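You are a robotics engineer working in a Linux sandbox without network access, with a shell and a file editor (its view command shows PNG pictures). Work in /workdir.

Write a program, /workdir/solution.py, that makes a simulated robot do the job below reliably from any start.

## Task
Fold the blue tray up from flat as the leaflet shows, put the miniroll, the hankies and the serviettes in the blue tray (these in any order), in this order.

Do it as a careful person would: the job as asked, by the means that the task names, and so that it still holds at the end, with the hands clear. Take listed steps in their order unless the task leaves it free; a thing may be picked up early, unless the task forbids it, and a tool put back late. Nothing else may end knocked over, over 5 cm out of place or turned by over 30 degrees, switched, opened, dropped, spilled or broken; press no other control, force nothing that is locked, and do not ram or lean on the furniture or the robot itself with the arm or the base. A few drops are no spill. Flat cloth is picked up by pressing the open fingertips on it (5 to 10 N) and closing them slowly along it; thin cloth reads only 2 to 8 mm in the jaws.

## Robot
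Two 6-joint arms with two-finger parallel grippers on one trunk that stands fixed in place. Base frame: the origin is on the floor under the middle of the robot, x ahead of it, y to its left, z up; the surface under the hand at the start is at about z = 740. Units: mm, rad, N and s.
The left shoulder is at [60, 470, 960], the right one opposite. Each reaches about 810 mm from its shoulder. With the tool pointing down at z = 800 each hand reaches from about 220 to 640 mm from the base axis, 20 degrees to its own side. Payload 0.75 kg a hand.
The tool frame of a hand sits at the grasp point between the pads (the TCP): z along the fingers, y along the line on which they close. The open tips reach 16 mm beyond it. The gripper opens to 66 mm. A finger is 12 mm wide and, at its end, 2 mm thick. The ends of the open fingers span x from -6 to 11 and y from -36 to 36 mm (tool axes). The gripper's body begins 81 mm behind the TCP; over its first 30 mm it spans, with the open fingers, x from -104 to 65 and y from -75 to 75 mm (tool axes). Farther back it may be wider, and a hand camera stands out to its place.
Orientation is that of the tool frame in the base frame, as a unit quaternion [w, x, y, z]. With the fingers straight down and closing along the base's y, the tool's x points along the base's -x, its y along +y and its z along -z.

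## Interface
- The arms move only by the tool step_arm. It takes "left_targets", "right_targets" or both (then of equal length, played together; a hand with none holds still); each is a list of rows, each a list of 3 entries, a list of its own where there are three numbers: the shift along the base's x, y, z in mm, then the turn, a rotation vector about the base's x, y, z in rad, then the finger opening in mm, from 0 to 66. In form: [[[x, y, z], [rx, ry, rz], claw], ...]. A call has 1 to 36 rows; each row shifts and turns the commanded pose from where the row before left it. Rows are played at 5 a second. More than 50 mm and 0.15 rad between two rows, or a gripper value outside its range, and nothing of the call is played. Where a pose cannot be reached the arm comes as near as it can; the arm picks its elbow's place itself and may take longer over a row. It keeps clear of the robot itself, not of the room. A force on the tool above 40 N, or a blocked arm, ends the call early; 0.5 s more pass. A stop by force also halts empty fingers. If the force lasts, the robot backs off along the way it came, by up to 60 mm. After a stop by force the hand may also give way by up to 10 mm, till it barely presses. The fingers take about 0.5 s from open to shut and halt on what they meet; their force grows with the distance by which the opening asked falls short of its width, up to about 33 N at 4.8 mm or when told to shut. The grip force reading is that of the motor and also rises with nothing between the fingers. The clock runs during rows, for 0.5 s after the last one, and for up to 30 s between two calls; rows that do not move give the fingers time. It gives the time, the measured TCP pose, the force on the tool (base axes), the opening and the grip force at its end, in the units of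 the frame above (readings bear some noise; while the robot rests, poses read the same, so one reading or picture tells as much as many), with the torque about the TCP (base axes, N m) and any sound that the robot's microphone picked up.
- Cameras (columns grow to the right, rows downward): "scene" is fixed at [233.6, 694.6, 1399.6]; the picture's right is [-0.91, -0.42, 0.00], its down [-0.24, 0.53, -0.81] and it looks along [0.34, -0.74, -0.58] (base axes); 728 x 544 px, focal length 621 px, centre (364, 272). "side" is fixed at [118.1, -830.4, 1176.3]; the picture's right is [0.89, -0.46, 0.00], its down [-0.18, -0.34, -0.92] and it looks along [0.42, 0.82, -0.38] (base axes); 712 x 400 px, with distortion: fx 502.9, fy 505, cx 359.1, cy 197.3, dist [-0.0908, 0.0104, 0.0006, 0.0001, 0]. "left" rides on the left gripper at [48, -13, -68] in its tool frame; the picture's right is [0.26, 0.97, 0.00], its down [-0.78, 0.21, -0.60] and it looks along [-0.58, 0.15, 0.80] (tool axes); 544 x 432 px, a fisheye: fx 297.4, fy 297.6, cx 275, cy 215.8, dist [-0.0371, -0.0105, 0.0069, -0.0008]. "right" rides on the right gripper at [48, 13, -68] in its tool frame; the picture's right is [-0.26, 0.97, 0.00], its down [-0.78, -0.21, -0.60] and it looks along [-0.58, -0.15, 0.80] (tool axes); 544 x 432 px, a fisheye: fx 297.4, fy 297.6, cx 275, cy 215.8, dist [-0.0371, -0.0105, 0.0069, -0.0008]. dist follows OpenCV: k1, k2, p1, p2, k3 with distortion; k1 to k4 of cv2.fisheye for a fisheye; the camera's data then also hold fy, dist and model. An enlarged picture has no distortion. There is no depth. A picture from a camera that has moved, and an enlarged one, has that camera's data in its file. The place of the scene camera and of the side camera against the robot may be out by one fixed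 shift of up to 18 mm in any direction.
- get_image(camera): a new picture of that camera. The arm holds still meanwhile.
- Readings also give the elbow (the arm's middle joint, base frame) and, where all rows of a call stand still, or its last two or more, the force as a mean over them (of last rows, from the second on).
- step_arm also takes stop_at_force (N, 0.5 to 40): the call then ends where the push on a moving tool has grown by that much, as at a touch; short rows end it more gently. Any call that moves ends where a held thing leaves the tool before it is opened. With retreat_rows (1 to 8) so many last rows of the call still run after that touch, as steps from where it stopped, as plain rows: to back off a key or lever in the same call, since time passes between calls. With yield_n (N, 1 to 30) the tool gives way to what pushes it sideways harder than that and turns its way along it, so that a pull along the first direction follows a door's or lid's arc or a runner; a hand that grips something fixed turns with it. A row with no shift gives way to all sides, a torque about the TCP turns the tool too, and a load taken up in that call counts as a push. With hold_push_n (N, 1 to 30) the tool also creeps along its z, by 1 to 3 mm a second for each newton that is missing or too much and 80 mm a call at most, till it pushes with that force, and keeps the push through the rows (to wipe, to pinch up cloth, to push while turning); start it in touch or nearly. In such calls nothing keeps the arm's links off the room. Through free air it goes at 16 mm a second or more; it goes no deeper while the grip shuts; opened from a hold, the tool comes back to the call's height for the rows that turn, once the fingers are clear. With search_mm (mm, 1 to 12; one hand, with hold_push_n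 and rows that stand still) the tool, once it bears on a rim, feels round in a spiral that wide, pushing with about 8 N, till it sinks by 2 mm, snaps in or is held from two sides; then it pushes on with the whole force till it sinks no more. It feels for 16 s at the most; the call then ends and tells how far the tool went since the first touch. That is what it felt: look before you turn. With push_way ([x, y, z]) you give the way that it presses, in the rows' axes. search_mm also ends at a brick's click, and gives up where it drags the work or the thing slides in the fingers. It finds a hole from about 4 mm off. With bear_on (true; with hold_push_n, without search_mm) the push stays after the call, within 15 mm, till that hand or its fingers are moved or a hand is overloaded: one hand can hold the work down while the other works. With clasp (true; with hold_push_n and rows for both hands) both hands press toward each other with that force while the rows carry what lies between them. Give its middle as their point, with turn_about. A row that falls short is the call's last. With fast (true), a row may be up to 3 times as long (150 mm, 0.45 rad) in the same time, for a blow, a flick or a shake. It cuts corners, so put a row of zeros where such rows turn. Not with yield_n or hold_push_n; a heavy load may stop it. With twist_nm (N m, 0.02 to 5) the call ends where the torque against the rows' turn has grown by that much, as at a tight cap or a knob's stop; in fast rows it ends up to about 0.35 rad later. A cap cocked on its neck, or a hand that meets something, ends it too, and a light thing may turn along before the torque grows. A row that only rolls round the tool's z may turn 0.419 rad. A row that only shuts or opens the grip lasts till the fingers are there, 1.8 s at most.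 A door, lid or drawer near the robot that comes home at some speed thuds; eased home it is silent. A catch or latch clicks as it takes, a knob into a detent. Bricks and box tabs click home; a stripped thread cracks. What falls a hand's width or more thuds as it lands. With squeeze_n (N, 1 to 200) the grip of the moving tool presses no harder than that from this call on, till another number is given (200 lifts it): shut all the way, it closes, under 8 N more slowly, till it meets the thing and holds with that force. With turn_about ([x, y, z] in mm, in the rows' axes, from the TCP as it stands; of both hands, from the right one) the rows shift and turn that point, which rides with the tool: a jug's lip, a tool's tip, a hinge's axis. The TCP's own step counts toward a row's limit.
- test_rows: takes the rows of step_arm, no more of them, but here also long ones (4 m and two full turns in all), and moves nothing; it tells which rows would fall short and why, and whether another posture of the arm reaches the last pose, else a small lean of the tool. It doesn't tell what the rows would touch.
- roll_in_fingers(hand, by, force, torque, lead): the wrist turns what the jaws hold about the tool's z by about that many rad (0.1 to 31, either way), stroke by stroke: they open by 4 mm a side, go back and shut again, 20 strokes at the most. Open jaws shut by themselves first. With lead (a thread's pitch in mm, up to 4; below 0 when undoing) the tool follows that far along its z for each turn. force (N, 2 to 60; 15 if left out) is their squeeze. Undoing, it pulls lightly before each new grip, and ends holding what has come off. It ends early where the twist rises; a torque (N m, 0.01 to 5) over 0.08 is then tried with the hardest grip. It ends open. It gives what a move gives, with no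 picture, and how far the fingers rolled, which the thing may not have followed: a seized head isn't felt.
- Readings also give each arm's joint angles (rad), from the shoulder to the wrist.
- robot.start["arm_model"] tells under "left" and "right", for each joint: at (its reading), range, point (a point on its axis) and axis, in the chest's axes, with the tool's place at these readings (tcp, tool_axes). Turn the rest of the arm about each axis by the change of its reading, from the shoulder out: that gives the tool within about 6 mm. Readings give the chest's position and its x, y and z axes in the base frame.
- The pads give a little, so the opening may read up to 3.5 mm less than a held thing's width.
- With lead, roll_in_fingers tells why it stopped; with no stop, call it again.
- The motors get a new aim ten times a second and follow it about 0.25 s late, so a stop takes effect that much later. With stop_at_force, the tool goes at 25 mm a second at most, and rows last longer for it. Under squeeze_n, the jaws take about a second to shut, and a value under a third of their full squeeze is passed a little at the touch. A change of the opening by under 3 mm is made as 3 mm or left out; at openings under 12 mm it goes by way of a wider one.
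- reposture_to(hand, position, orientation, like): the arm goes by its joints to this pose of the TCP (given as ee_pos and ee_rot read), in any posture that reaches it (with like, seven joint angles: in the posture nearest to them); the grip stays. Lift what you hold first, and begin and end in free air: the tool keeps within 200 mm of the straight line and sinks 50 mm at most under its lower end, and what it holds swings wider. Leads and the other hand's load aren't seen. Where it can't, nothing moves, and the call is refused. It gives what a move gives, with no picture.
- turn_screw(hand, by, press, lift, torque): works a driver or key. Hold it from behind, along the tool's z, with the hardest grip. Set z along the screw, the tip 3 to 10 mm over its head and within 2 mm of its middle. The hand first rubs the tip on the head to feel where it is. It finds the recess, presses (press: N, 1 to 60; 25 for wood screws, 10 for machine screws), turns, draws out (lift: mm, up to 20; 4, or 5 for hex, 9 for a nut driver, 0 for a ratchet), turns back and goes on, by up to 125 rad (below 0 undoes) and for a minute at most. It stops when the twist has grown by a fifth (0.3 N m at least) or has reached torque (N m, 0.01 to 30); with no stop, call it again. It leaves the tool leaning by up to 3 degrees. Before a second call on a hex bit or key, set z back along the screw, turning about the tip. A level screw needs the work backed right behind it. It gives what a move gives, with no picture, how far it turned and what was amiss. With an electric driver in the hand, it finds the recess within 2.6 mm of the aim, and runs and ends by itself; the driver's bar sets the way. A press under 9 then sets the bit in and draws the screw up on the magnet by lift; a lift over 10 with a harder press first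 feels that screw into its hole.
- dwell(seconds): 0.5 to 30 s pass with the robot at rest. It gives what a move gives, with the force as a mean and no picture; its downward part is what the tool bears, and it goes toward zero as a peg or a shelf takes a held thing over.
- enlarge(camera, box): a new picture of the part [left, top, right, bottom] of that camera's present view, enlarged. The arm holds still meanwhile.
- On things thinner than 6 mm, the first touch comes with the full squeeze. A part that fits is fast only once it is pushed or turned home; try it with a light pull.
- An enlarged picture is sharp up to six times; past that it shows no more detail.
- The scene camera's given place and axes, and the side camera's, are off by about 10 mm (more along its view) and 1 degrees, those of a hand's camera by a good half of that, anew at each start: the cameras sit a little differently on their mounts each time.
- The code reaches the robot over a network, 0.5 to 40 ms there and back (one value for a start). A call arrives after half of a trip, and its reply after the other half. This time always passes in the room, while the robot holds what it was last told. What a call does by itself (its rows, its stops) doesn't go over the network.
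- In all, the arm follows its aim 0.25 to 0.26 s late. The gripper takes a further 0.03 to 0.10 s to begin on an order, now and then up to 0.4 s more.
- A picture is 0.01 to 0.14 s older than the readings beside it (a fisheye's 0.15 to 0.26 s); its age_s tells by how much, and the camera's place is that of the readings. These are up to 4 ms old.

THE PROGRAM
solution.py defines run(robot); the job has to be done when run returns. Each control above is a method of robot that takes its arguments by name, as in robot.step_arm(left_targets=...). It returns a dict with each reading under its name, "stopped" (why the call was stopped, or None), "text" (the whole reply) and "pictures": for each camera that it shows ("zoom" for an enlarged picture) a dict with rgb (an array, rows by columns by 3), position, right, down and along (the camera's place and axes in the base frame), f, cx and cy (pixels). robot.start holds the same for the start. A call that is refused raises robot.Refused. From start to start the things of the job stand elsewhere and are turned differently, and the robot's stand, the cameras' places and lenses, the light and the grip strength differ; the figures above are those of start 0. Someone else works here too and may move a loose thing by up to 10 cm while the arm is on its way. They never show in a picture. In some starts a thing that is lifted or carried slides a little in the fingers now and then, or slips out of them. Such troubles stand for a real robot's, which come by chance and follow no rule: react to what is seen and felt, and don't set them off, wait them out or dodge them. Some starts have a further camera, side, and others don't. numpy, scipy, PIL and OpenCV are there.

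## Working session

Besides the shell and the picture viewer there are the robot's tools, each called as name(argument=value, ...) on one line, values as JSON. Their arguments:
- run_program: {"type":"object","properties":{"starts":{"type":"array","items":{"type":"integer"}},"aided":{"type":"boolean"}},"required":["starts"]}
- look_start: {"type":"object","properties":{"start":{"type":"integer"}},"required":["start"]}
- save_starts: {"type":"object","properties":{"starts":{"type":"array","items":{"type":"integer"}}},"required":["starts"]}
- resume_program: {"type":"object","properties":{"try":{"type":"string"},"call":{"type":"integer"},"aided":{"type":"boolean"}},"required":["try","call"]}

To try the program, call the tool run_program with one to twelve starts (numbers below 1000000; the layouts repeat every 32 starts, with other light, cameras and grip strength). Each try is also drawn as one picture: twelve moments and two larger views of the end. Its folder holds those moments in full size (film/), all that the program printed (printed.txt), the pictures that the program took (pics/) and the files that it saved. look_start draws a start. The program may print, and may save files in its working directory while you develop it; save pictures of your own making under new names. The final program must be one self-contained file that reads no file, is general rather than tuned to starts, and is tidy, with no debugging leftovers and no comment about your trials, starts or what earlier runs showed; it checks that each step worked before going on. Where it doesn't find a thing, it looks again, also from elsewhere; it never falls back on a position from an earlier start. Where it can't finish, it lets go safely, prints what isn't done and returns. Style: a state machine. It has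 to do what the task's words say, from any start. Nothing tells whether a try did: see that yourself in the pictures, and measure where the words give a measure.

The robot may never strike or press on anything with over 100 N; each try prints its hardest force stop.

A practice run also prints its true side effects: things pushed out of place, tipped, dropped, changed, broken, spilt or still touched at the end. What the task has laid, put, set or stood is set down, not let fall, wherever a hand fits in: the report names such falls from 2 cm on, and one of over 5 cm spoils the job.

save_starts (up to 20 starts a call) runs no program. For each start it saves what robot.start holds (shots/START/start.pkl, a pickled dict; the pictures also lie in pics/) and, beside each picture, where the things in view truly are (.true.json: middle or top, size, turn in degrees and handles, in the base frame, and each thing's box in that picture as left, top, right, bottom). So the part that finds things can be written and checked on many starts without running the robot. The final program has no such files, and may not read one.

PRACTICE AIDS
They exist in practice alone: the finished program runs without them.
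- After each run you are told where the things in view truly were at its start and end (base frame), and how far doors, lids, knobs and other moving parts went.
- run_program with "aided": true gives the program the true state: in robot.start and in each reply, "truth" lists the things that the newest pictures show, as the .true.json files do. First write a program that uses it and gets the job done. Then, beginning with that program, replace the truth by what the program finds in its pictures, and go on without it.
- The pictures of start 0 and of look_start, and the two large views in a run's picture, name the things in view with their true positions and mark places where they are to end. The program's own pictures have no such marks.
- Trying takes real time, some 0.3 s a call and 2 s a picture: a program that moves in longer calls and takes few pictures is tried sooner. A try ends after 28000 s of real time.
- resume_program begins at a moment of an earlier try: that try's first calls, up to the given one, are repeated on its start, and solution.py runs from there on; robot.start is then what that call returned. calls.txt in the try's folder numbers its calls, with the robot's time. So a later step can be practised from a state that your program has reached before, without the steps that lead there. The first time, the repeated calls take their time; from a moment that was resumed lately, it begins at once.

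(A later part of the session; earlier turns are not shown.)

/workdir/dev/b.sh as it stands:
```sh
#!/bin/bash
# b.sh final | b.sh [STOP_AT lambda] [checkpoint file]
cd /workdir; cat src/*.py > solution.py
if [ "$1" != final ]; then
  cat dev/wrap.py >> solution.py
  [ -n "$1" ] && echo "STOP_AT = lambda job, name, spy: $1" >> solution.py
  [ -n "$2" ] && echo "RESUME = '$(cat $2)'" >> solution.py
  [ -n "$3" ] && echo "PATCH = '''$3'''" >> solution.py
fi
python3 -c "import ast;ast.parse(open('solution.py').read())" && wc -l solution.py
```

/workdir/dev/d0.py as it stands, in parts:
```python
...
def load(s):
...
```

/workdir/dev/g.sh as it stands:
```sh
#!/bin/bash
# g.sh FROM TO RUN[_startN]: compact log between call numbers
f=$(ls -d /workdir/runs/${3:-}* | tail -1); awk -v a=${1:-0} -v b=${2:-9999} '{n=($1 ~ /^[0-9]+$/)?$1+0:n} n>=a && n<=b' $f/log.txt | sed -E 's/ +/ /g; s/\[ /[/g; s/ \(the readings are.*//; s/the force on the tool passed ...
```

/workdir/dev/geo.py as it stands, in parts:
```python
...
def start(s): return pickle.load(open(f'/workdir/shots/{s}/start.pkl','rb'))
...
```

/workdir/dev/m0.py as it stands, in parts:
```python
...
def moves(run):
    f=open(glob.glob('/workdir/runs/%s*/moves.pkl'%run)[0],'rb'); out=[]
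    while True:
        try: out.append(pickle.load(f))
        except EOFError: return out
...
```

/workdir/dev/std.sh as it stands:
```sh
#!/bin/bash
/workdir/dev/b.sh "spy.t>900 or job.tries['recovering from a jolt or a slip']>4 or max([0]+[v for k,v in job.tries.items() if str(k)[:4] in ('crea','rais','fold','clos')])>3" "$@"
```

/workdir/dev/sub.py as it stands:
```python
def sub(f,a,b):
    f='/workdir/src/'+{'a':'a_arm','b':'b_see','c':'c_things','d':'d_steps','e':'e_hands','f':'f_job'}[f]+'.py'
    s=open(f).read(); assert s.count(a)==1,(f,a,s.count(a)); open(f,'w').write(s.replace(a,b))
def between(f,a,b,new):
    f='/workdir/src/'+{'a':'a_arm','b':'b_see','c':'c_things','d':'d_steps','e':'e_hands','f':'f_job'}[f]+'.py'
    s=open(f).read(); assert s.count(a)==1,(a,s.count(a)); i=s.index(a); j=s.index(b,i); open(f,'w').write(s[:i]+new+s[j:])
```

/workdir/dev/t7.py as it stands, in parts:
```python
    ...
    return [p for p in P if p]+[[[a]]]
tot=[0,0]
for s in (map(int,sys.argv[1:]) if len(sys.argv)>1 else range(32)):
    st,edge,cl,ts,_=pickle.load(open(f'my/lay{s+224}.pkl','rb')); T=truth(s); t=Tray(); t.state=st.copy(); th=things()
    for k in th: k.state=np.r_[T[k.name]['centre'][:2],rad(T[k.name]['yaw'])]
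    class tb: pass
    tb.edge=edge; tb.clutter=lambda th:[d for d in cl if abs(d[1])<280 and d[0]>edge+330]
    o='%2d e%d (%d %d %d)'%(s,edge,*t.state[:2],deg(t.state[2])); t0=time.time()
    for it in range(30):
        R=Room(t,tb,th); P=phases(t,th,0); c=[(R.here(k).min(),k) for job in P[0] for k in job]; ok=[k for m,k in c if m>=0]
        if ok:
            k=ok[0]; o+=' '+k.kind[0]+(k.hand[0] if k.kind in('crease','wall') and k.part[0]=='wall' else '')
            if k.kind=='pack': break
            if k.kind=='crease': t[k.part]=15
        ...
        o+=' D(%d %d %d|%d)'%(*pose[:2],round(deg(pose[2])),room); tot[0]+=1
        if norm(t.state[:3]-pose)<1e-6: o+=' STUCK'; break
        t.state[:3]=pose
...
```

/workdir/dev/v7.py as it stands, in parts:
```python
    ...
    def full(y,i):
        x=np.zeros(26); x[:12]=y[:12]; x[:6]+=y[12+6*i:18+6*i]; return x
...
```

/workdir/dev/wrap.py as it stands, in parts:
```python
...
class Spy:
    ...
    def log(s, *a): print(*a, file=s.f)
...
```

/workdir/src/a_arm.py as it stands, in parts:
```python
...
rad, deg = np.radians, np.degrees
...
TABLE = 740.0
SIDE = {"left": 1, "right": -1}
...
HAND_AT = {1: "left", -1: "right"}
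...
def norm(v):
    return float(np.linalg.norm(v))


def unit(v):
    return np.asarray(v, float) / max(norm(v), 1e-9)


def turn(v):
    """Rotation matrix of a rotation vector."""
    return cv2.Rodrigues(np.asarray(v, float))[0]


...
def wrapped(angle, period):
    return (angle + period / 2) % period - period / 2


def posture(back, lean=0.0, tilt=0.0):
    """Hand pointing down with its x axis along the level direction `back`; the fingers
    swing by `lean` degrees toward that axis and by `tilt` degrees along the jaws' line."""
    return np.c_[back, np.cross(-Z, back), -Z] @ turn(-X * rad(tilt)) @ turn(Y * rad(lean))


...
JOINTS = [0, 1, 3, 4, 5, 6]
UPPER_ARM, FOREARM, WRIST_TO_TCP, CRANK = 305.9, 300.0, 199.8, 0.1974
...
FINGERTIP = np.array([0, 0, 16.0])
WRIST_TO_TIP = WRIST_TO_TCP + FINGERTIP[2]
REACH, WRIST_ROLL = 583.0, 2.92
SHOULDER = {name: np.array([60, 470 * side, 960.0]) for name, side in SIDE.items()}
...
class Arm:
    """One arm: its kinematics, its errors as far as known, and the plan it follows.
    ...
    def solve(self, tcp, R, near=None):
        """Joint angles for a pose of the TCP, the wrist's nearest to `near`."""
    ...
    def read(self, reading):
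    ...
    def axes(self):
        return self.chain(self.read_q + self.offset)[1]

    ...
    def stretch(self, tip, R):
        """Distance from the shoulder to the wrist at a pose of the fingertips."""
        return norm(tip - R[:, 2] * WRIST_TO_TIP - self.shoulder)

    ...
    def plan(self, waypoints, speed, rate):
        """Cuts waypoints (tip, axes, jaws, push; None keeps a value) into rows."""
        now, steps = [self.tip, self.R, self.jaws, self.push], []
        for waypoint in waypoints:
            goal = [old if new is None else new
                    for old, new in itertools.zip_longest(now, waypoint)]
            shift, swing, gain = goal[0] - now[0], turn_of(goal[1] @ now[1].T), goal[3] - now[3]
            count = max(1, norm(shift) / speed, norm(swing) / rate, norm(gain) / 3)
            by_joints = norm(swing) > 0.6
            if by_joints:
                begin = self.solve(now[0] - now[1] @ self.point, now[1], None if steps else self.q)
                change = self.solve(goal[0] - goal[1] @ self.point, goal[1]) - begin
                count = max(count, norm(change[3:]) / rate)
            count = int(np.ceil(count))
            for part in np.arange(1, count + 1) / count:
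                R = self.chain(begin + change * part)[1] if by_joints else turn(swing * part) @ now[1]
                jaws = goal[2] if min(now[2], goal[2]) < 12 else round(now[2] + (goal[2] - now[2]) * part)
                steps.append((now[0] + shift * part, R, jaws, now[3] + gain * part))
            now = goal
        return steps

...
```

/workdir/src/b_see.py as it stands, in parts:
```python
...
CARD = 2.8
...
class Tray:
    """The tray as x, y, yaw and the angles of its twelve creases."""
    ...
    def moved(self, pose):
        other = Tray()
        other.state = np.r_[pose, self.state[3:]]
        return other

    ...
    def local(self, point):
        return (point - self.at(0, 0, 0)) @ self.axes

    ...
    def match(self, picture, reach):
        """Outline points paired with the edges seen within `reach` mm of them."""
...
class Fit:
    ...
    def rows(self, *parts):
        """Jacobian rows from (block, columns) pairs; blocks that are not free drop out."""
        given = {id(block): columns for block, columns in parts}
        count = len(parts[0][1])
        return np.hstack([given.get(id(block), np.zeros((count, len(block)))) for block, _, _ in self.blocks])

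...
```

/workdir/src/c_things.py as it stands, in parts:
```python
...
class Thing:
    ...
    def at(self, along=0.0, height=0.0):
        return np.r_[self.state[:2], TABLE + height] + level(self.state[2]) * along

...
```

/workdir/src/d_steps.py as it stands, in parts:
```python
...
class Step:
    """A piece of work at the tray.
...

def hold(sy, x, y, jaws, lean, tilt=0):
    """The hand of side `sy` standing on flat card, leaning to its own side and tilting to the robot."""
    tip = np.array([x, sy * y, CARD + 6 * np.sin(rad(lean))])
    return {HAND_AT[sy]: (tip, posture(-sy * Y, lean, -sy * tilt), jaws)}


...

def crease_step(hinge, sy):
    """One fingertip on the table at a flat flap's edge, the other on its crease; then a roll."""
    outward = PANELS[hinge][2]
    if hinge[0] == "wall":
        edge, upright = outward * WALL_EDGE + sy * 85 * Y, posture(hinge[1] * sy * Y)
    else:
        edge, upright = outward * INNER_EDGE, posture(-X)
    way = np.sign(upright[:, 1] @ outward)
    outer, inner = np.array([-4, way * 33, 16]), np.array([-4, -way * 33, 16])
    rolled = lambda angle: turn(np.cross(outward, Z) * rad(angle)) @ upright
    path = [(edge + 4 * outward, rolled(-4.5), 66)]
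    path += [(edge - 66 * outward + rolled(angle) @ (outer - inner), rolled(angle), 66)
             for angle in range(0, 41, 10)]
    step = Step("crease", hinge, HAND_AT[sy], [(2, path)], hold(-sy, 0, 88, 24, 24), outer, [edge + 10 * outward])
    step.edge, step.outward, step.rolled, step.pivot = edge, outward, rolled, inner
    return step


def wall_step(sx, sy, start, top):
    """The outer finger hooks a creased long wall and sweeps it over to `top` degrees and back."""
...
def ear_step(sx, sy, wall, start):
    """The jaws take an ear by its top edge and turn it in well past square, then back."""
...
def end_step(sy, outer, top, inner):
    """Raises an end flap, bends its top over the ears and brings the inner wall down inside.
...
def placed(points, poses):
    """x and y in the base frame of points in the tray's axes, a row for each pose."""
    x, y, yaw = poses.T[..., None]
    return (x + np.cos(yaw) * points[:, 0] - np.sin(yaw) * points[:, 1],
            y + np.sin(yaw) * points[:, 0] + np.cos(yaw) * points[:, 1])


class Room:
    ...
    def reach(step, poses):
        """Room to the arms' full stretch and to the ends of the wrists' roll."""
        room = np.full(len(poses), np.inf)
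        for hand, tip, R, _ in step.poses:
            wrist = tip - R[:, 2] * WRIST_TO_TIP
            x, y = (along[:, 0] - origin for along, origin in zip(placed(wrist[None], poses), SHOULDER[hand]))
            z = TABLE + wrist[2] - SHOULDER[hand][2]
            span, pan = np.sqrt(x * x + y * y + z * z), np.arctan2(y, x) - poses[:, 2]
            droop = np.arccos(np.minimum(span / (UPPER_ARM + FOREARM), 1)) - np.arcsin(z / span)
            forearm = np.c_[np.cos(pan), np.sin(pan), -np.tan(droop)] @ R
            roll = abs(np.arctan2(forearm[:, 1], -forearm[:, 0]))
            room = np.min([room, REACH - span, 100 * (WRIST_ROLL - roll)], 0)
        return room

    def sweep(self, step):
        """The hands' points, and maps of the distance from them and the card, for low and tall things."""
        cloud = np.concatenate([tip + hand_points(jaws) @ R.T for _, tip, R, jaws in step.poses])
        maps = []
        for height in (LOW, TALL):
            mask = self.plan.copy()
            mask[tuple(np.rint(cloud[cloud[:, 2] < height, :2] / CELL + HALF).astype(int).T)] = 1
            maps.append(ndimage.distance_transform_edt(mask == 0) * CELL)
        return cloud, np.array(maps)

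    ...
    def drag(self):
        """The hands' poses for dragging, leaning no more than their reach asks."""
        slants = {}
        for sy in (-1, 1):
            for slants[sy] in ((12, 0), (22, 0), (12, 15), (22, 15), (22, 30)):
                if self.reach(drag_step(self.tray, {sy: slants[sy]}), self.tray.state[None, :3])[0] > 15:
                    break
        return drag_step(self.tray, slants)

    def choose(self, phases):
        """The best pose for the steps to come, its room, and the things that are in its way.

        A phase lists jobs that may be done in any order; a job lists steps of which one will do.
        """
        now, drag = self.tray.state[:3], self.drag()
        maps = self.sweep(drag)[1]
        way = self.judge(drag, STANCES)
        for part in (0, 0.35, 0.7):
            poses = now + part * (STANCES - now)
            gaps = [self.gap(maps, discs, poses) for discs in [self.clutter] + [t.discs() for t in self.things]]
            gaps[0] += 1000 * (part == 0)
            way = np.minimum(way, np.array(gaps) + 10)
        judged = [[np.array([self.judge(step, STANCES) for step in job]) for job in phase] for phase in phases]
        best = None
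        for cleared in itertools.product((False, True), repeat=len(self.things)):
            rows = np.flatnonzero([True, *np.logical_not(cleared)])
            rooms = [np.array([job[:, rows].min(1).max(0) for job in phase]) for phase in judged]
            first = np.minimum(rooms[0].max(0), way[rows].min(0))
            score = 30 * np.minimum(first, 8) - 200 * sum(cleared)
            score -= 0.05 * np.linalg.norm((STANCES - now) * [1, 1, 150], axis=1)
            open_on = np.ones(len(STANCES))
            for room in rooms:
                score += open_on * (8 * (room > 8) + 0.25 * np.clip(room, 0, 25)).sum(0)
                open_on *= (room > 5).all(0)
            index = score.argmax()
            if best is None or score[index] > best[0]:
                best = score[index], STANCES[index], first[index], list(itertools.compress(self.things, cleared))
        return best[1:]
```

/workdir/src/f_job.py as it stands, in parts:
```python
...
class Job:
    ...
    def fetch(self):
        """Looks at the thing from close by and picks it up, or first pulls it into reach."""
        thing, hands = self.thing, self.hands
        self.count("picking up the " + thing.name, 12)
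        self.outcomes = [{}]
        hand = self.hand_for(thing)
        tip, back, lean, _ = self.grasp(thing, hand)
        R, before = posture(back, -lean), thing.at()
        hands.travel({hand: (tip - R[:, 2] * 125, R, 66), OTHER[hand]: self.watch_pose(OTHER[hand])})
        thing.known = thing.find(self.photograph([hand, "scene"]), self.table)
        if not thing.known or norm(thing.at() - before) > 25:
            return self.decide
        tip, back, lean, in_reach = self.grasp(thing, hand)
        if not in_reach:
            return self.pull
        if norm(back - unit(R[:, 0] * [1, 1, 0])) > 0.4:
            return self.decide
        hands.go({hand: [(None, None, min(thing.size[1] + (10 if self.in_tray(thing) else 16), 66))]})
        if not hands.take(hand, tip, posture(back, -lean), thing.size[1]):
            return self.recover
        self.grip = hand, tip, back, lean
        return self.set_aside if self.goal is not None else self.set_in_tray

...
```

View /workdir/runs/062_start115/film.png

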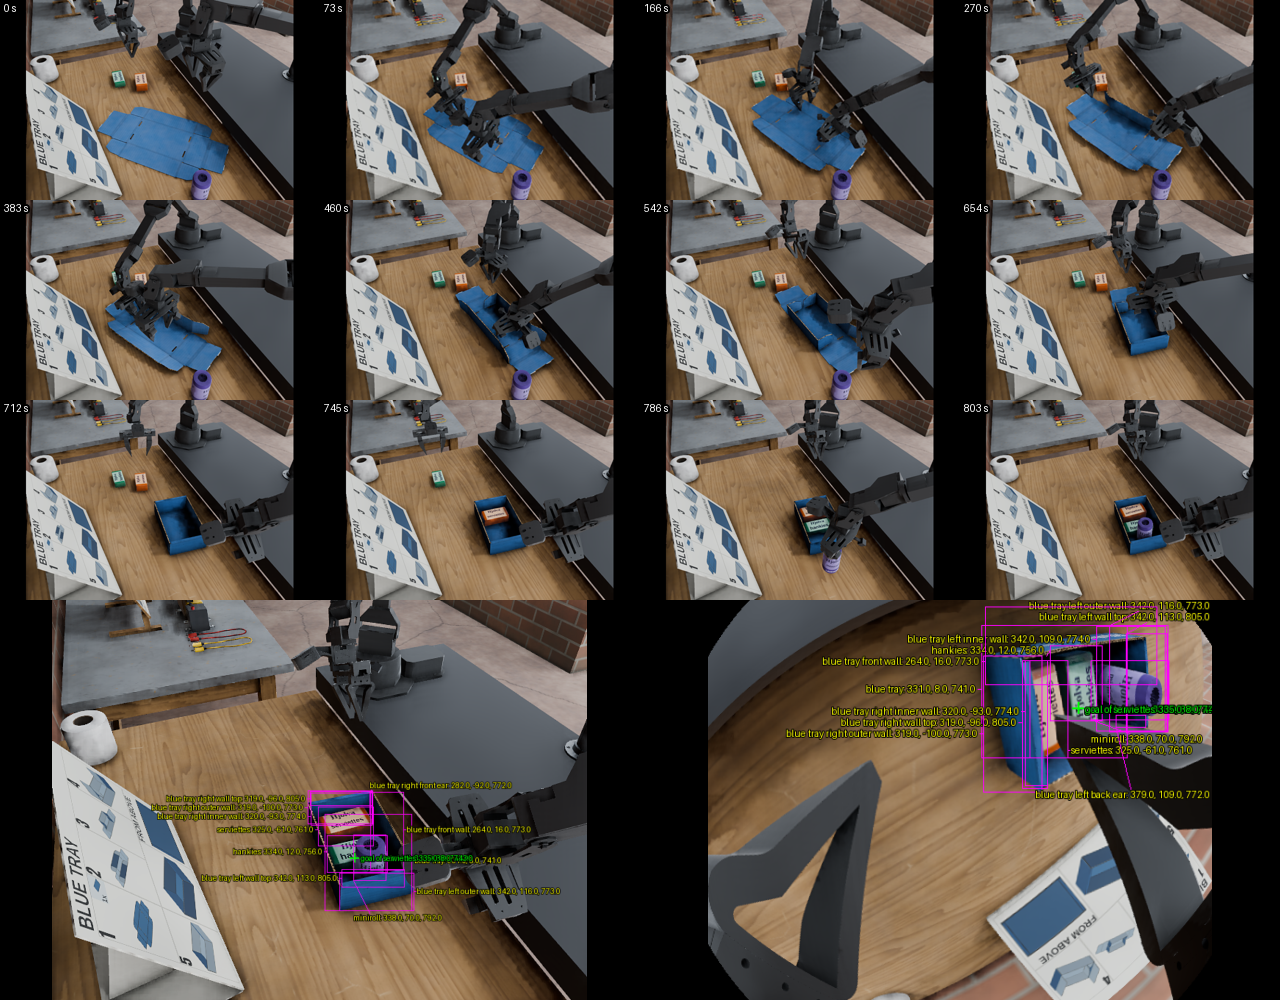

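```bash
cd /workdir && cat > dev/t20.py <<'EOF'
exec(open('dev/d0.py').read())
np.set_printoptions(precision=2)
f=open(glob.glob(f'runs/{sys.argv[1]}*/moves.pkl')[0],'rb'); a,b=int(sys.argv[2]),int(sys.argv[3]); h=sys.argv[4]
while True:
    try: n,k,r,st=pickle.load(f)
    except EOFError: break
    if a<=n<=b and h+'_targets' in k: print(n,len(k[h+'_targets']),np.array(r[h+'_joint angles'])[JOINTS],'plan',st[h][0]-st[h][1],'OUT' if 'out of reach' in r['text'] else '')
EOF
python3 dev/t20.py 062_start115 24 50 left; python3 -c "
import pickle
S=pickle.load(open('/workdir/shots/19/start.pkl','rb'))
for j in S['arm_model']['left']['joints'] if isinstance(S['arm_model']['left'],dict) and 'joints' in S['arm_model']['left'] else [S['arm_model']['left']]: print(j)
" | cut -c1-200
```

```text
26 36 [ 0.95  0.16  2.04 -0.13  0.60 -2.71] plan [ 0.95  0.16  2.03 -0.13  0.62 -2.71] 
27 3 [ 0.95  0.15  2.04 -0.13  0.60 -2.85] plan [ 0.96  0.15  2.04 -0.13  0.61 -2.85] 
31 4 [ 0.96  0.40  2.12 -0.27  0.29 -2.71] plan [ 0.96  0.40  2.11 -0.27  0.30 -2.71] 
32 7 [ 0.96  0.48  2.11 -0.39  0.22 -2.58] plan [ 0.96  0.49  2.11 -0.38  0.21 -2.59] 
33 18 [ 0.94  0.52  2.03 -0.11  0.23 -3.06] plan [ 0.88  0.55  1.96  0.33  0.31 -3.69] OUT
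34 7 [ 0.94  0.52  2.03 -0.12  0.22 -3.06] plan [ 0.88  0.55  1.96  0.33  0.31 -3.69] OUT
35 6 [ 0.95  0.52  2.03 -0.14  0.23 -3.04] plan [ 0.88  0.55  1.96  0.33  0.31 -3.69] OUT
36 5 [ 0.95  0.52  2.03 -0.14  0.23 -3.05] plan [ 0.88  0.55  1.96  0.33  0.31 -3.69] OUT
37 4 [ 0.95  0.52  2.03 -0.14  0.23 -3.05] plan [ 0.88  0.55  1.96  0.33  0.31 -3.69] OUT
38 3 [ 0.95  0.52  2.03 -0.13  0.23 -3.06] plan [ 0.88  0.55  1.96  0.33  0.31 -3.69] OUT
39 2 [ 0.95  0.53  2.02 -0.14  0.24 -3.06] plan [ 0.88  0.55  1.96  0.33  0.31 -3.69] OUT
40 1 [ 0.95  0.53  2.02 -0.15  0.23 -3.06] plan [ 0.88  0.55  1.96  0.33  0.31 -3.69] OUT
41 9 [ 0.98  0.36  2.02 -0.14  0.43 -3.06] plan [ 0.95  0.21  1.95 -0.06  0.62 -3.15] OUT
42 4 [ 0.98  0.31  2.00 -0.13  0.48 -3.06] plan [ 0.95  0.21  1.95 -0.06  0.62 -3.15] OUT
43 3 [ 0.98  0.26  1.98 -0.13  0.54 -3.06] plan [ 0.95  0.21  1.95 -0.06  0.62 -3.15] OUT
44 2 [ 0.98  0.24  1.97 -0.13  0.56 -3.06] plan [ 0.95  0.21  1.95 -0.06  0.62 -3.15] OUT
45 1 [ 0.97  0.22  1.96 -0.13  0.59 -3.06] plan [ 0.95  0.21  1.95 -0.06  0.62 -3.15] OUT
49 4 [ 0.97  0.21  1.95 -0.14  0.60 -3.05] plan [ 0.97  0.22  1.95 -0.13  0.60 -3.06] 
50 25 [ 0.72  0.69  1.09  0.06  1.44 -0.26] plan [ 0.72  0.67  1.14  0.07  1.39 -0.26] 
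{'at': [1.05784, 0.29845, 0.0, 1.15977, 0.00017, 1.70082, 1.05418], 'range': [[-3.05433, 3.05433], [-1.81514, 1.22173], [0.0, 0.0], [0.03491, 3.10669], [-3.05433, 3.05433], [-1.8326, 2.19911], [-3.054
```

```bash
cd /workdir && cat > /tmp/p.py <<'EOF'
exec(open('dev/sub.py').read())
between('d','''def hold(sy, x, y, jaws, lean, tilt=0):''','''def crease_step''','''def hold(sy, x, y, jaws, lean):
    """The hand of side `sy` standing on flat card, leaning toward its own side."""
    tip = np.array([x, sy * y, CARD + 6 * np.sin(rad(lean))])
    return {HAND_AT[sy]: (tip, posture(-sy * Y, lean), jaws)}


def hold_inside(sy):
    return hold(sy, 0, 42, 56, 22)


def drag_step(tray, leans):
    """Closed fingertips on the flat end flaps, the hands leaning toward their shoulders."""
    holds = {}
    for sy, lean in leans.items():
        tip = np.array([0, sy * 140, CARD + 6 * np.sin(rad(lean))])
        axis = unit(np.cross(Z, tray.local(SHOULDER[HAND_AT[sy]]) - tip))
        on_flap = {HAND_AT[sy]: (tip, turn(axis * rad(lean)) @ posture(-X), 0)}
        holds |= on_flap if tray["outer", sy] < 8 else hold_inside(sy)
    return Step("drag", holds=holds)


''')
between('d','''        slants = {}
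''','''    def choose(''','''        leans = {}
        for sy in (-1, 1):
            for leans[sy] in (8, 16, 24, 32):
                if self.reach(drag_step(self.tray, {sy: leans[sy]}), self.tray.state[None, :3])[0] > 15:
                    break
        return drag_step(self.tray, leans)

''')
between('d','''        """Room to the arms' full stretch and to the ends of the wrists' roll."""''','''    def sweep(''','''        """Room to the arms' full stretch, to a straight wrist and to the ends of the wrists' roll."""
        room, rolls = np.full(len(poses), np.inf), {}
        for hand, tip, R, _ in step.poses:
            wrist = tip - R[:, 2] * WRIST_TO_TIP
            x, y = (along[:, 0] - origin for along, origin in zip(placed(wrist[None], poses), SHOULDER[hand]))
            z = TABLE + wrist[2] - SHOULDER[hand][2]
            span, pan = np.sqrt(x * x + y * y + z * z), np.arctan2(y, x) - poses[:, 2]
            droop = np.arccos(np.minimum(span / (UPPER_ARM + FOREARM), 1)) - np.arcsin(z / span)
            forearm = np.c_[np.cos(pan), np.sin(pan), -np.tan(droop)] @ R
            bend = np.arctan2(np.hypot(forearm[:, 0], forearm[:, 1]), forearm[:, 2])
            roll = np.arctan2(forearm[:, 1], -forearm[:, 0])
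            last = rolls.get(hand, roll)
            rolls[hand] = last + wrapped(roll - last, 2 * np.pi)
            room = np.min([room, REACH - span, 100 * (bend - WRIST_BEND), 100 * (WRIST_ROLL - abs(rolls[hand]))], 0)
        return room

''')
sub('d','''            gaps[0] += 1000 * (part == 0)
''','''            gaps[0] = np.minimum(gaps[0], self.reach(drag, poses)) + 1000 * (part == 0)
''')
sub('a','REACH, WRIST_ROLL = 583.0, 2.92','REACH, WRIST_BEND, WRIST_ROLL = 583.0, 0.3, 2.88')
between('a','''            by_joints = norm(swing) > 0.6
''','''            for part in np.arange''','''            begin = self.solve(now[0] - now[1] @ self.point, now[1], None if steps else self.q)
            change = self.solve(goal[0] - goal[1] @ self.point, goal[1]) - begin
            by_joints = now[0][2] > TABLE + 110 and norm(change[3:]) > 0.6
            count = int(np.ceil(max(count, by_joints * norm(change[3:]) / rate)))
''')
sub('a','''        """Cuts waypoints (tip, axes, jaws, push; None keeps a value) into rows."""''','''        """Cuts waypoints (tip, axes, jaws, push; None keeps a value) into rows.

        High above the table, wide turns go by the joints, which keeps the wrist off its ends.
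        """''')
EOF
python3 /tmp/p.py; sed -n '/def plan/,/return steps/p' src/a_arm.py
cat > /tmp/p.py <<'EOF'
s=open('dev/t7.py').read()
s=s.replace("tot=[0,0]","""tot=[0,0]
S0=start(0); AR={h:Arm(h,S0) for h in SIDE}
def wrist(step,trays):
    w=[9,0]; last={}
    for t in trays:
        for h,tip,R,_ in step.poses:
            R=t.axes@R; q=AR[h].solve(t.at(*tip)-R@FINGERTIP,R,last.get(h)); last[h]=q; w=[min(w[0],q[4]),max(w[1],abs(q[5]))]
    return '!(%.2f %.2f)'%tuple(w) if w[0]<.25 or w[1]>2.95 else ''
""")
s=s.replace("            if k.kind=='pack': break","            o+=wrist(k,[t]) if k.kind!='pack' else ''\n            if k.kind=='pack': break")
s=s.replace("        if norm(t.state[:3]-pose)<1e-6","        o+=wrist(R.drag(),[t.moved(t.state[:3]+(pose-t.state[:3])*p) for p in np.linspace(0,1,15)])\n        if norm(t.state[:3]-pose)<1e-6")
s=s.replace("    class tb: pass\n","    class tb: pass\n    edge={6:360,7:310,22:310,31:310,17:160,19:160,29:160,2:210,11:210,12:210,14:210,15:210,20:210,23:210,26:210,27:210,30:210}.get(s,260)\n")
open('dev/t7.py','w').write(s)
EOF
python3 /tmp/p.py; (python3 dev/t7.py $(seq 0 15) > /tmp/a.txt & python3 dev/t7.py $(seq 16 31) > /tmp/b.txt; wait; cat /tmp/a.txt /tmp/b.txt)
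```

```text
    def plan(self, waypoints, speed, rate):
        """Cuts waypoints (tip, axes, jaws, push; None keeps a value) into rows.

        High above the table, wide turns go by the joints, which keeps the wrist off its ends.
        """
        now, steps = [self.tip, self.R, self.jaws, self.push], []
        for waypoint in waypoints:
            goal = [old if new is None else new
                    for old, new in itertools.zip_longest(now, waypoint)]
            shift, swing, gain = goal[0] - now[0], turn_of(goal[1] @ now[1].T), goal[3] - now[3]
            count = max(1, norm(shift) / speed, norm(swing) / rate, norm(gain) / 3)
            begin = self.solve(now[0] - now[1] @ self.point, now[1], None if steps else self.q)
            change = self.solve(goal[0] - goal[1] @ self.point, goal[1]) - begin
            by_joints = now[0][2] > TABLE + 110 and norm(change[3:]) > 0.6
            count = int(np.ceil(max(count, by_joints * norm(change[3:]) / rate)))
            for part in np.arange(1, count + 1) / count:
                R = self.chain(begin + change * part)[1] if by_joints else turn(swing * part) @ now[1]
                jaws = goal[2] if min(now[2], goal[2]) < 12 else round(now[2] + (goal[2] - now[2]) * part)
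                steps.append((now[0] + shift * part, R, jaws, now[3] + gain * part))
            now = goal
        return steps
 0 e260 (430 -38 -2) cr c c D(420 -70 -5|24) cr wl wr e e e D(370 -10 0|27) e e e p 2s
 1 e260 (443 22 4) cl c c D(390 40 5|25) cl wr wl e e e D(360 0 0|28) e e e p 2s
 2 e210 (343 -111 -24) cr D(390 -20 15|7) cr c c wr wl e e e D(390 -20 -5|24) e e e p 2s
 3 e260 (438 -104 24) cr c D(410 60 5|26) cl c wr wl e e e D(380 -10 0|32) e e e p 2s
 4 e260 (433 -84 6) cr c D(420 70 5|29) cl c wr wl e e e D(380 -10 0|32) e e e p 2s
 5 e260 (426 60 -1) cl c D(400 40 5|24) cl c wr wl e e e D(380 -10 0|32) e e e p 2s
 6 e360 (489 -35 0) c D(450 70 10|24) cl c D(470 110 -25|4) cl D(430 80 0|15) wr wl e e e D(440 -40 -5|19) e e D(440 10 0|25) e D(450 -50 0|17) p 5s
 7 e310 (466 0 -21) c D(440 80 -20|25) cl c D(420 70 5|24) cl wr wl e e e D(400 -20 0|27) e e e p 4s
 8 e260 (433 17 9) cl c c D(390 50 5|26) cl wr wl e e e D(350 20 -5|28) e e e p 2s
 9 e260 (407 -63 5) cr cr c c wr D(400 -10 0|9) wr e e e e e e p 1s
10 e260 (429 -55 26) cr c c D(410 -70 -5|25) cr wl wr e e e D(370 -10 0|27) e e e p 2s
11 e210 (376 -132 6) cr cr c D(400 -40 -5|18) c wl wr e e e D(370 -20 5|28) e e e p 2s
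12 e210 (432 19 -12) cl c c D(410 70 5|27) cl wr wl e e e D(360 0 0|28) e e e p 2s
13 e260 (486 -72 -3) cr c D(390 -50 -5|26) cr c wl wr e e e D(360 -20 0|25) e e e p 2s
14 e210 (341 -47 -16) cr c D(410 60 0|27) cl c wr wl e e e D(380 -10 0|32) e e e p 2s
15 e210 (452 -54 34) D(400 40 5|11) cl cl c c wr wl e e e D(370 0 0|27) e e e p 2s
[36, 0]
16 e260 (445 -19 20) D(390 20 -15|14) cl cr c c wl wr e e e D(410 0 20|19) e e e p 3s
17 e160 (429 -15 -14) cr c c D(410 50 5|14) cl wr wl e e e D(400 -20 0|27) e e e p 2s
18 e260 (475 -105 -15) D(390 -20 15|15) cr cl c c wr wl e e e D(390 -20 -5|24) e e e p 3s
19 e160 (417 23 45) D(410 -30 20|9) cr cl c c wr wl e e D(470 -10 5|15) e D(290 0 0|11) e e e p 3s
20 e210 (397 -44 14) cr c c D(390 -30 20|26) cl wr wl e e e D(410 -10 0|17) e e e p 2s
21 e260 (422 -27 7) cr c c D(420 -70 -5|24) cr wl wr e e e D(370 -10 0|27) e e e p 2s
22 e310 (452 0 -15) c c D(440 -10 -25|25) cr D(430 50 -20|10) cl wl wr e D(400 -10 5|30) e e e e e p 4s
23 e210 (380 -2 9) cr cl c c wr wl e e e D(340 10 -5|17) e e e p 1s
24 e260 (431 -16 2) cr c c D(420 -70 -5|24) cr wl wr e e e D(370 -10 0|27) e e e p 2s
25 e260 (418 -13 13) cr c c D(420 -70 -5|24) cr wl wr e e e D(370 -10 0|27) e e e p 2s
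26 e210 (400 -52 -23) cr c D(400 40 0|32) cr c wr wl e e e D(370 0 0|30) e e e p 2s
27 e210 (445 -72 21) cr c D(400 -40 -5|24) cr c wl wr e e e D(370 -10 0|27) e e e p 2s
28 e260 (498 13 3) D(390 20 -15|30) cl cr c c wl wr e e e D(370 0 5|22) e e e p 2s
29 e160 (406 -15 -25) cr c c D(430 60 5|20) cl wr wl e e e D(390 -20 -5|30) e e e p 2s
30 e210 (350 -131 23) D(400 -40 -5|31) cr cr c c wl wr e e e D(370 -10 0|27) e e e p 3s
31 e310 (497 16 11) c D(430 -20 -20|28) cr c D(430 50 -20|10) cl wl wr e D(400 0 0|16) e e e e e p 4s
[34, 0]
```

```bash
cd /workdir && cat > dev/t21.py <<'EOF'
exec(open('dev/d0.py').read())
S0=start(0); AR={h:Arm(h,S0) for h in SIDE}
steps={'cf':crease_step(('wall',-1),1),'cb':crease_step(('wall',1),1),'ci':crease_step(('inner',1),1),'wf':wall_step(-1,1,15,147),'wb':wall_step(1,1,15,147),'ef':ear_step(-1,1,90,-28),'eb':ear_step(1,1,90,-28),'end':end_step(1,0,0,15)}
for pose in eval(sys.argv[1]):
    t=Tray(pose[0],pose[1],rad(pose[2])); print(pose)
    for n,k in steps.items():
        o='  %-4s'%n
        for h in SIDE:
            Q=[];sp=[]
            for hh,tip,R,_ in k.poses:
                if hh==h: R=t.axes@R; Q.append(AR[h].solve(t.at(*tip)-R@FINGERTIP,R,Q[-1] if Q else None)); sp.append(AR[h].stretch(t.at(*tip),R))
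            Q=np.array(Q); o+=' | %s span %3.0f bend %.2f roll %.2f..%.2f'%(h[0],max(sp),Q[:,4].min(),Q[:,5].min(),Q[:,5].max())
        print(o)
EOF
python3 dev/t21.py "[(390,10,5),(390,-10,-5)]"
```

```text
(390, 10, 5)
  cf   | l span 529 bend 0.77 roll 2.27..2.82 | r span 461 bend 0.64 roll 1.77..1.77
  cb   | l span 569 bend 0.69 roll -0.82..0.27 | r span 461 bend 0.64 roll 1.77..1.77
  ci   | l span 513 bend 0.62 roll 0.66..1.11 | r span 461 bend 0.64 roll 1.77..1.77
  wf   | l span 467 bend 0.35 roll 2.26..2.85 | r span 522 bend 0.88 roll 2.13..2.13
  wb   | l span 559 bend 0.68 roll 2.14..2.29 | r span 481 bend 0.74 roll 2.17..2.17
  ef   | l span 478 bend 0.82 roll -0.24..2.84 | r span 494 bend 0.71 roll 1.98..1.98
  eb   | l span 547 bend 1.04 roll -1.04..2.19 | r span 494 bend 0.71 roll 1.98..1.98
  end  | l span 522 bend 0.53 roll 0.39..0.98 | r span 494 bend 0.71 roll 1.98..1.98
(390, -10, -5)
  cf   | l span 559 bend 0.77 roll 2.21..2.61 | r span 425 bend 0.49 roll 1.87..1.87
  cb   | l span 608 bend 0.60 roll -0.93..0.07 | r span 425 bend 0.49 roll 1.87..1.87
  ci   | l span 535 bend 0.73 roll 0.47..0.95 | r span 425 bend 0.49 roll 1.87..1.87
  wf   | l span 498 bend 0.36 roll 2.10..2.43 | r span 491 bend 0.75 roll 2.28..2.28
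  wb   | l span 603 bend 0.79 roll 2.08..2.13 | r span 457 bend 0.64 roll 2.36..2.36
  ef   | l span 494 bend 0.86 roll -0.43..2.63 | r span 465 bend 0.57 roll 2.13..2.13
  eb   | l span 577 bend 1.14 roll -1.18..2.04 | r span 465 bend 0.57 roll 2.13..2.13
  end  | l span 544 bend 0.67 roll 0.24..0.82 | r span 465 bend 0.57 roll 2.13..2.13
```

```bash
cd /workdir && sed -i 's/REACH, WRIST_BEND, WRIST_ROLL = 583.0, 0.3, 2.88/REACH, WRIST_BEND, WRIST_ROLL = 583.0, 0.2, 2.92/' src/a_arm.py && sed -i "s/if w\[0\]<.25 or/if w[0]<.22 or/" dev/t7.py && (python3 dev/t7.py $(seq 0 15) > /tmp/a.txt & python3 dev/t7.py $(seq 16 31) > /tmp/b.txt; wait; cat /tmp/a.txt /tmp/b.txt | sed 's/ e e e/eee/g'); W=200 dev/g.sh 103 176 062_start65 | grep -v "rise\|travel\|descend\|STATE \(judge\|decide\|check\)" | cut -c1-170
```

```text
 0 e260 (430 -38 -2) cr c c D(390 -10 -5|13) cr wl wreeeeee p 2s
 1 e260 (443 22 4) cl c c D(390 10 5|13) cl wr wleeeeee p 2s
 2 e210 (343 -111 -24) cr D(390 -10 5|35) cr c c wr wleeeeee p 2s
 3 e260 (438 -104 24) cr c D(390 -10 -5|30) cr c wl wreeeeee p 2s
 4 e260 (433 -84 6) cr c D(390 -10 -5|30) cr c wl wreeeeee p 2s
 5 e260 (426 60 -1) cl c D(390 -10 -5|42) cr c wl wreeeeee p 2s
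 6 e360 (489 -35 0) c D(450 70 10|24) cl c D(470 110 -25|4) cl D(430 80 0|15) wr wleee D(440 -40 -5|19) e e D(440 10 0|25) e D(450 -50 0|17) p 5s
 7 e310 (466 0 -21) c D(400 -20 -10|24) cr c D(430 50 -20|10) cl wl wr e D(400 -10 5|31)eee e e p 4s
 8 e260 (433 17 9) cl c c D(390 10 5|13) cl wr wleee e e D(400 0 20|23) e p 2s
 9 e260 (407 -63 5) cr cr c c wr wreee D(390 -20 15|30)eee p 1s
10 e260 (429 -55 26) cr c c D(390 -10 -5|13) cr wl wreeeeee p 2s
11 e210 (376 -132 6) cr cr c D(390 -10 5|9) c wr wleeeeee p 2s
12 e210 (432 19 -12) cr c c D(390 10 5|13) cl wr wleeeeee p 2s
13 e260 (486 -72 -3) cr c D(380 -30 15|32) cl c wr wleee D(360 -20 0|9)eee p 2s
14 e210 (341 -47 -16) cr c c D(390 -10 5|18) cr wr wleeeeee p 2s
15 e210 (452 -54 34) D(400 30 5|11) cr cl c c wr wleee D(370 0 0|27)eee p 2s
[26, 0]
16 e260 (445 -19 20) D(390 20 -15|14) cl cr c c wl wreee D(400 10 20|23)eee p 3s
17 e160 (429 -15 -14) cr c c D(390 -10 5|18) cr wr wleeeeee p 2s
18 e260 (475 -105 -15) D(390 -30 15|27) cr cl c c wr wleee D(390 -20 -5|28)eee p 3s
19 e160 (417 23 45) D(410 -30 20|9) cr cl c c wr wl e e D(480 -20 5|19) e D(400 10 -25|11) e e D(360 -40 10|11) e p 4s
20 e210 (397 -44 14) cr c c D(390 10 5|13) cl wr wleeeeee p 2s
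21 e260 (422 -27 7) cr c c D(390 -10 -5|13) cr wl wreeeeee p 2s
22 e310 (452 0 -15) c c D(440 -10 -25|25) cr D(430 50 -20|10) cl wl wr e D(400 -10 5|31)eee e e p 4s
23 e210 (380 -2 9) cr cl c c wr wleee D(330 10 -10|24)eee p 1s
24 e260 (431 -16 2) cr c c D(390 -10 -5|13) cr wl wreeeeee p 2s
25 e260 (418 -13 13) cr c c D(390 -10 -5|13) cr wl wreeeeee p 2s
26 e210 (400 -52 -23) cr c D(390 0 -5|30) cr c wl wreeeeee p 2s
27 e210 (445 -72 21) cr c D(390 -10 -5|30) cr c wl wreeeeee p 2s
28 e260 (498 13 3) D(390 20 -15|35) cl cr c c wl wreee D(370 10 5|25)eee p 3s
29 e160 (406 -15 -25) cr c c D(390 0 -5|18) cr wl wreeeeee p 2s
30 e210 (350 -131 23) D(390 -10 -5|43) cr cr c c wl wreeeeee p 2s
31 e310 (497 16 11) c D(400 20 10|24) cl c D(430 50 -20|10) cl wl wr e D(400 0 0|20)eee e e p 4s
[26, 0]
103 t132 w258 STATE approach ('crease', ('wall', 1), 'left') 
 SEE tray [397.4 -6.0 8.1] err [0.4 -2.0 0.1] fw=15/14 low=-0/2 liw=14/13 riw=14/12 agree [(55, 0), (46, 0), (20, 0)] | h[0 -1] | s[0 -2] | m[1 1]
 108 t139 press r[-2.0 -88.9 32.1] lag[-2.0 -0.9 0.9] r0.1 F[2 0 3] q0.2 w24.1
 109 t142 press r[0.1 -87.1 3.2] lag[0.1 0.9 2.9] r0.4 F[-10 -7 27] q0.2 w23.8 p8
111 t144 w278 STATE crease 
 112 t145 crease l[134.4 85.4 4.4] lag[1.4 0.4 -0.6] r0.3 F[4 -4 2] q-0.2 w65.7 fw=15 liw=14 riw=14
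 113 t147 crease l[102.2 85.5 2.1] lag[2.1 0.5 1.6] r0.7 F[5 -7 30] q0.7 w64.4 p12 fw=15 liw=14 riw=14
 114 t148 crease l[101.3 85.8 1.7] lag[1.2 0.8 1.1] r0.5 F[7 -9 12] q0.3 w65.7 p12 fw=15 liw=14 riw=14
 115 t148 crease l[101.2 85.8 1.4] lag[1.1 0.8 0.8] r0.3 F[8 -8 12] q0.3 w65.7 p12 fw=15 liw=14 riw=14
 116 t149 crease l[100.9 85.8 1.4] lag[0.8 0.8 0.8] r0.2 F[9 -10 13] q-0.5 w65.3 p12 fw=15 liw=14 riw=14
 117 t154 crease l[100.9 86.7 1.5] lag[0.8 1.7 0.9] r0.3 F[5 -4 13] q-0.3 w60.4 p12 fw=15 liw=14 riw=14
 118 t155 crease l[67.8 86.4 2.8] lag[0.7 1.4 0.8] r0.2 F[10 -9 13] q-0.7 w60.4 p12 fw=15 liw=14 riw=14
 119 t157 crease l[67.2 86.9 2.5] lag[0.1 1.9 0.5] r1.8 F[10 -10 13] q-0.6 w60.1 p12 fw=15 bw=20 liw=14 riw=14
 120 t159 crease l[61.3 88.0 -3.2] lag[-5.8 3.0 -5.2] r2.8 F[5 -4 4] q0.0 w43.6 p8 fw=15 bw=3 liw=14 riw=14
 121 t160 crease l[67.0 87.1 5.2] lag[-0.1 2.1 3.2] r0.3 F[3 -5 -3] q-0.0 w65.3 fw=15 bw=3 liw=14 riw=14
 122 t163 crease l[67.3 86.3 62.0] lag[0.2 1.3 0.0] r0.3 F[-9 11 1] q0.2 w65.3 fw=15 bw=3 liw=14 riw=14
 SEE tray [398.2 -2.6 9.1] err [0.2 -1.6 0.1] fw=15/13 bw=3/5 liw=14/13 riw=14/12 agree [(88, 0), (40, 0), (0, 0)] | h[0 -1] | s[0 -2] | m[1 1]
126 t164 w324 STATE approach ('crease', ('wall', 1), 'left') 
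129 t168 w330 STATE crease 
 130 t169 crease l[134.3 84.5 3.1] lag[-0.7 -0.5 -1.9] r0.3 F[-11 11 3] q0.1 w65.3 fw=15 bw=3 liw=14 riw=14
 131 t171 crease l[104.2 83.7 2.1] lag[2.1 -1.3 1.6] r0.7 F[-7 7 25] q0.8 w64.7 p12 fw=15 bw=3 liw=14 riw=14
 132 t172 crease l[103.7 84.0 1.5] lag[1.6 -1.0 1.0] r1.0 F[10 -11 11] q0.2 w66.0 p12 fw=15 bw=3 liw=14 riw=14
 133 t172 crease l[103.7 84.2 1.4] lag[1.6 -0.8 0.8] r0.9 F[11 -13 12] q-0.2 w66.0 p12 fw=15 bw=3 liw=14 riw=14
 134 t178 crease l[100.7 84.7 1.6] lag[-1.4 -0.3 1.0] r0.5 F[-1 1 13] q-0.3 w57.8 p12 fw=15 bw=3 liw=14 riw=14
 135 t179 crease l[67.8 84.9 3.0] lag[-1.3 -0.1 0.6] r0.4 F[5 -5 14] q-0.6 w57.8 p12 fw=15 bw=4 liw=14 riw=14
 136 t180 crease l[66.9 85.1 2.9] lag[-2.2 0.1 0.5] r1.3 F[11 -10 13] q-0.6 w57.8 p12 fw=15 bw=24 liw=14 riw=14
 137 t182 crease l[67.1 85.1 3.4] lag[-2.0 0.1 1.0] r1.3 F[6 -5 10] q-0.4 w56.8 p8 fw=15 bw=44 liw=14 riw=14
 138 t183 crease l[67.7 85.7 5.4] lag[-1.5 0.7 3.0] r0.5 F[1 -3 -2] q-0.1 w66.0 fw=15 bw=17 liw=14 riw=14
 139 t186 crease l[70.6 86.2 62.3] lag[1.4 1.2 -0.1] r0.5 F[-9 11 1] q0.2 w66.0 fw=15 bw=17 liw=14 riw=14
 SEE tray [399.1 -1.6 9.5] err [1.1 -1.6 -0.5] fw=15/13 bw=17/18 liw=14/13 riw=14/12 agree [(88, 0), (40, 0), (0, 0)] | h[0 -1] | s[0 -2] | m[1 1]
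143 t188 w373 STATE approach ('wall', ('wall', 1), 'left') 
 SEE tray [399.7 -1.5 9.4] err [1.7 -1.5 -0.6] fw=15/12 bw=17/18 lfe=0/2 liw=14/13 riw=14/12 agree [(65, 0), (42, 0), (26, 0)] | h[0 -1] | s[0 -2] | m[1 1]
 149 t198 press r[-29.1 -61.0 30.0] lag[-1.1 -1.0 -0.3] r0.4 F[1 0 4] q0.2 w24.1
 150 t200 press r[-28.5 -60.9 2.3] lag[-0.5 -0.9 3.0] r0.4 F[-9 -8 26] q0.2 w23.8 p8
152 t202 w395 STATE raise_wall 
 153 t203 raise_wall l[136.4 67.9 7.7] lag[1.0 -0.1 -0.0] r0.4 F[3 -2 3] q0.2 w66.0 fw=15 bw=17 liw=14 riw=14
 154 t207 raise_wall l[100.9 69.8 39.8] lag[1.6 1.8 -0.7] r1.2 F[13 -10 -6] q0.2 w66.0 p2 fw=15 bw=53 liw=14 riw=14
 155 t210 raise_wall l[28.3 68.1 37.7] lag[-4.3 0.1 -0.5] r1.0 F[8 -5 0] q0.2 w66.0 p5 fw=15 bw=135 liw=14 riw=14
 156 t211 raise_wall l[24.7 68.3 33.8] lag[0.2 0.3 1.6] r0.8 F[10 -10 7] q0.3 w66.0 p8 fw=15 bw=141 lbe=-12 liw=14 rbe=-12 riw=14
 158 t222 raise_wall l[82.8 68.9 54.0] lag[-1.3 0.9 -1.6] r0.2 F[-7 8 1] q0.2 w66.0 fw=15 bw=85 lbe=-6 liw=14 rbe=-6 riw=14
 SEE tray [397.2 1.0 10.9] err [0.2 -2.0 -0.1] fw=15/12 bw=84/84 lfe=-0/2 lbe=-6/-5 liw=14/13 rbe=-6/-5 riw=14/12 agree [(86, 0), (21, 0), (3, 0)] | h[0 -1] | s[0 -2] | m
162 t223 w439 STATE approach ('wall', ('wall', 1), 'left') 
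165 t227 w445 STATE raise_wall 
 166 t228 raise_wall l[83.5 67.5 46.9] lag[-1.7 -0.5 -0.9] r0.5 F[1 -2 3] q0.2 w66.0 fw=15 bw=84 lbe=-6 liw=14 rbe=-6 riw=14
 167 t229 raise_wall l[73.7 66.7 50.7] lag[-1.1 -1.3 -0.2] r0.5 F[7 -9 -3] q0.2 w66.0 fw=15 bw=85 lbe=-6 liw=14 rbe=-6 riw=14
 168 t231 raise_wall l[28.0 69.1 36.3] lag[-4.6 1.1 -2.0] r1.3 F[10 -9 1] q0.1 w66.0 p5 fw=15 bw=139 lbe=-10 liw=14 rbe=-10 riw=14
 169 t232 raise_wall l[23.1 69.2 29.5] lag[0.1 1.2 -0.5] r0.9 F[7 -4 19] q0.5 w66.0 p9 fw=15 bw=148 lbe=-29 liw=14 rbe=-29 riw=14
 171 t243 raise_wall l[80.3 67.5 55.1] lag[-3.9 -0.5 -0.5] r0.4 F[-6 8 1] q0.2 w66.0 fw=15 bw=95 lbe=-41 liw=14 rbe=-41 riw=14
 SEE tray [396.7 1.9 11.2] err [0.7 -1.1 0.2] fw=15/12 bw=95/94 lfe=-0/2 lbe=-41/-38 liw=14/13 rbe=-41/-41 riw=14/12 agree [(86, 1), (31, 1), (3, 0)] | h[0 -1] | s[0 -2] 
175 t245 w480 STATE approach ('wall', ('wall', -1), 'right') 
```

```bash
cd /workdir && dev/std.sh && cat > dev/s.sh <<'EOF'
#!/bin/bash
# s.sh RUN: short summary of each try of a run
for d in /workdir/runs/$1*; do echo "== $(basename $d)"; python3 - $d/log.txt <<'PY'
import sys,re
o=[];last=None;n=0
for l in open(sys.argv[1]):
    m=re.match(r'(\d+) t(\d+) w(\d+) STATE (\w+) ?(.*)',l)
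    k=None
    if m:
        c,t,w,s,r=m.groups(); r=re.sub(r"[ '()]|None|\.0",'',r.replace('  ',' ')) if s!='drag' else re.sub(r'\s+',' ',r).replace('.0','').strip()
        if s=='approach' and not r.startswith('drag'): k=c+':'+r.replace('crease','c').replace('left','L').replace('right','R').replace('wall,wall','wall').replace('ear,ear','ear').replace('end,inner','end')
        elif s in('drag','recover','fetch','pull','set_aside','search','finish') or s=='survey' and c!='0': k=c+':'+s.upper()+r
    elif '!!' in l:
        k='CLICK' if 'click' in l else 'OUT' if 'out of reach' in l else '!!'+l.strip()[3:110]
    elif 'Traceback' in l: k='TRACEBACK'
    if k:
        if k==last: n+=1; o[-1]=k+'x%d'%n
        else: o.append(k); n=1
        last=k
print(' '.join(o),'| t',t,'w',w)
PY
done
EOF
chmod +x dev/s.sh; dev/s.sh 062
```

```text
1907 solution.py
== 062_start115
32:DRAG[400 -30 25] OUTx13 48:c,wall,1,L 73:c,inner,1,L 98:DRAG[390 -10 25] 103:c,wall,-1,R OUTx10 135:c,inner,-1,R 153:wall,-1,R OUTx37 210:DRAG[430 -20 25] OUTx12 225:wall,1,L OUTx77 314:c,wall,1,L 345:DRAG[ 330 0 10] 350:wall,1,R 368:ear,-1,-1,R 386:ear,1,-1,R 397:ear,1,-1,R 414:ear,1,1,L 432:FETCHminiroll 440:SET_ASIDE 453:DRAG[330 10 -10] 458:ear,-1,1,L 475:end,1,L CLICK 506:end,-1,R CLICK 543:FETCHserviettes 565:FETCHhankies 586:FETCHminiroll 607:FINISH | t 797 w 1432
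== 062_start65
25:c,wall,-1,L 48:c,inner,1,L 67:c,inner,-1,R 98:DRAG[390 -10 10] 103:c,wall,1,L 126:c,wall,1,L 143:wall,1,L 162:wall,1,L 175:wall,-1,R 194:ear,-1,-1,R 212:ear,1,1,L 237:DRAG[370 -10 -5] 242:ear,1,-1,R 259:ear,-1,1,L 277:end,1,L CLICK 315:DRAG[370 -10 -5] 320:end,-1,R CLICK 361:FETCHhankies 382:FETCHserviettes 403:FETCHminiroll 424:FINISH | t 623 w 1194
```

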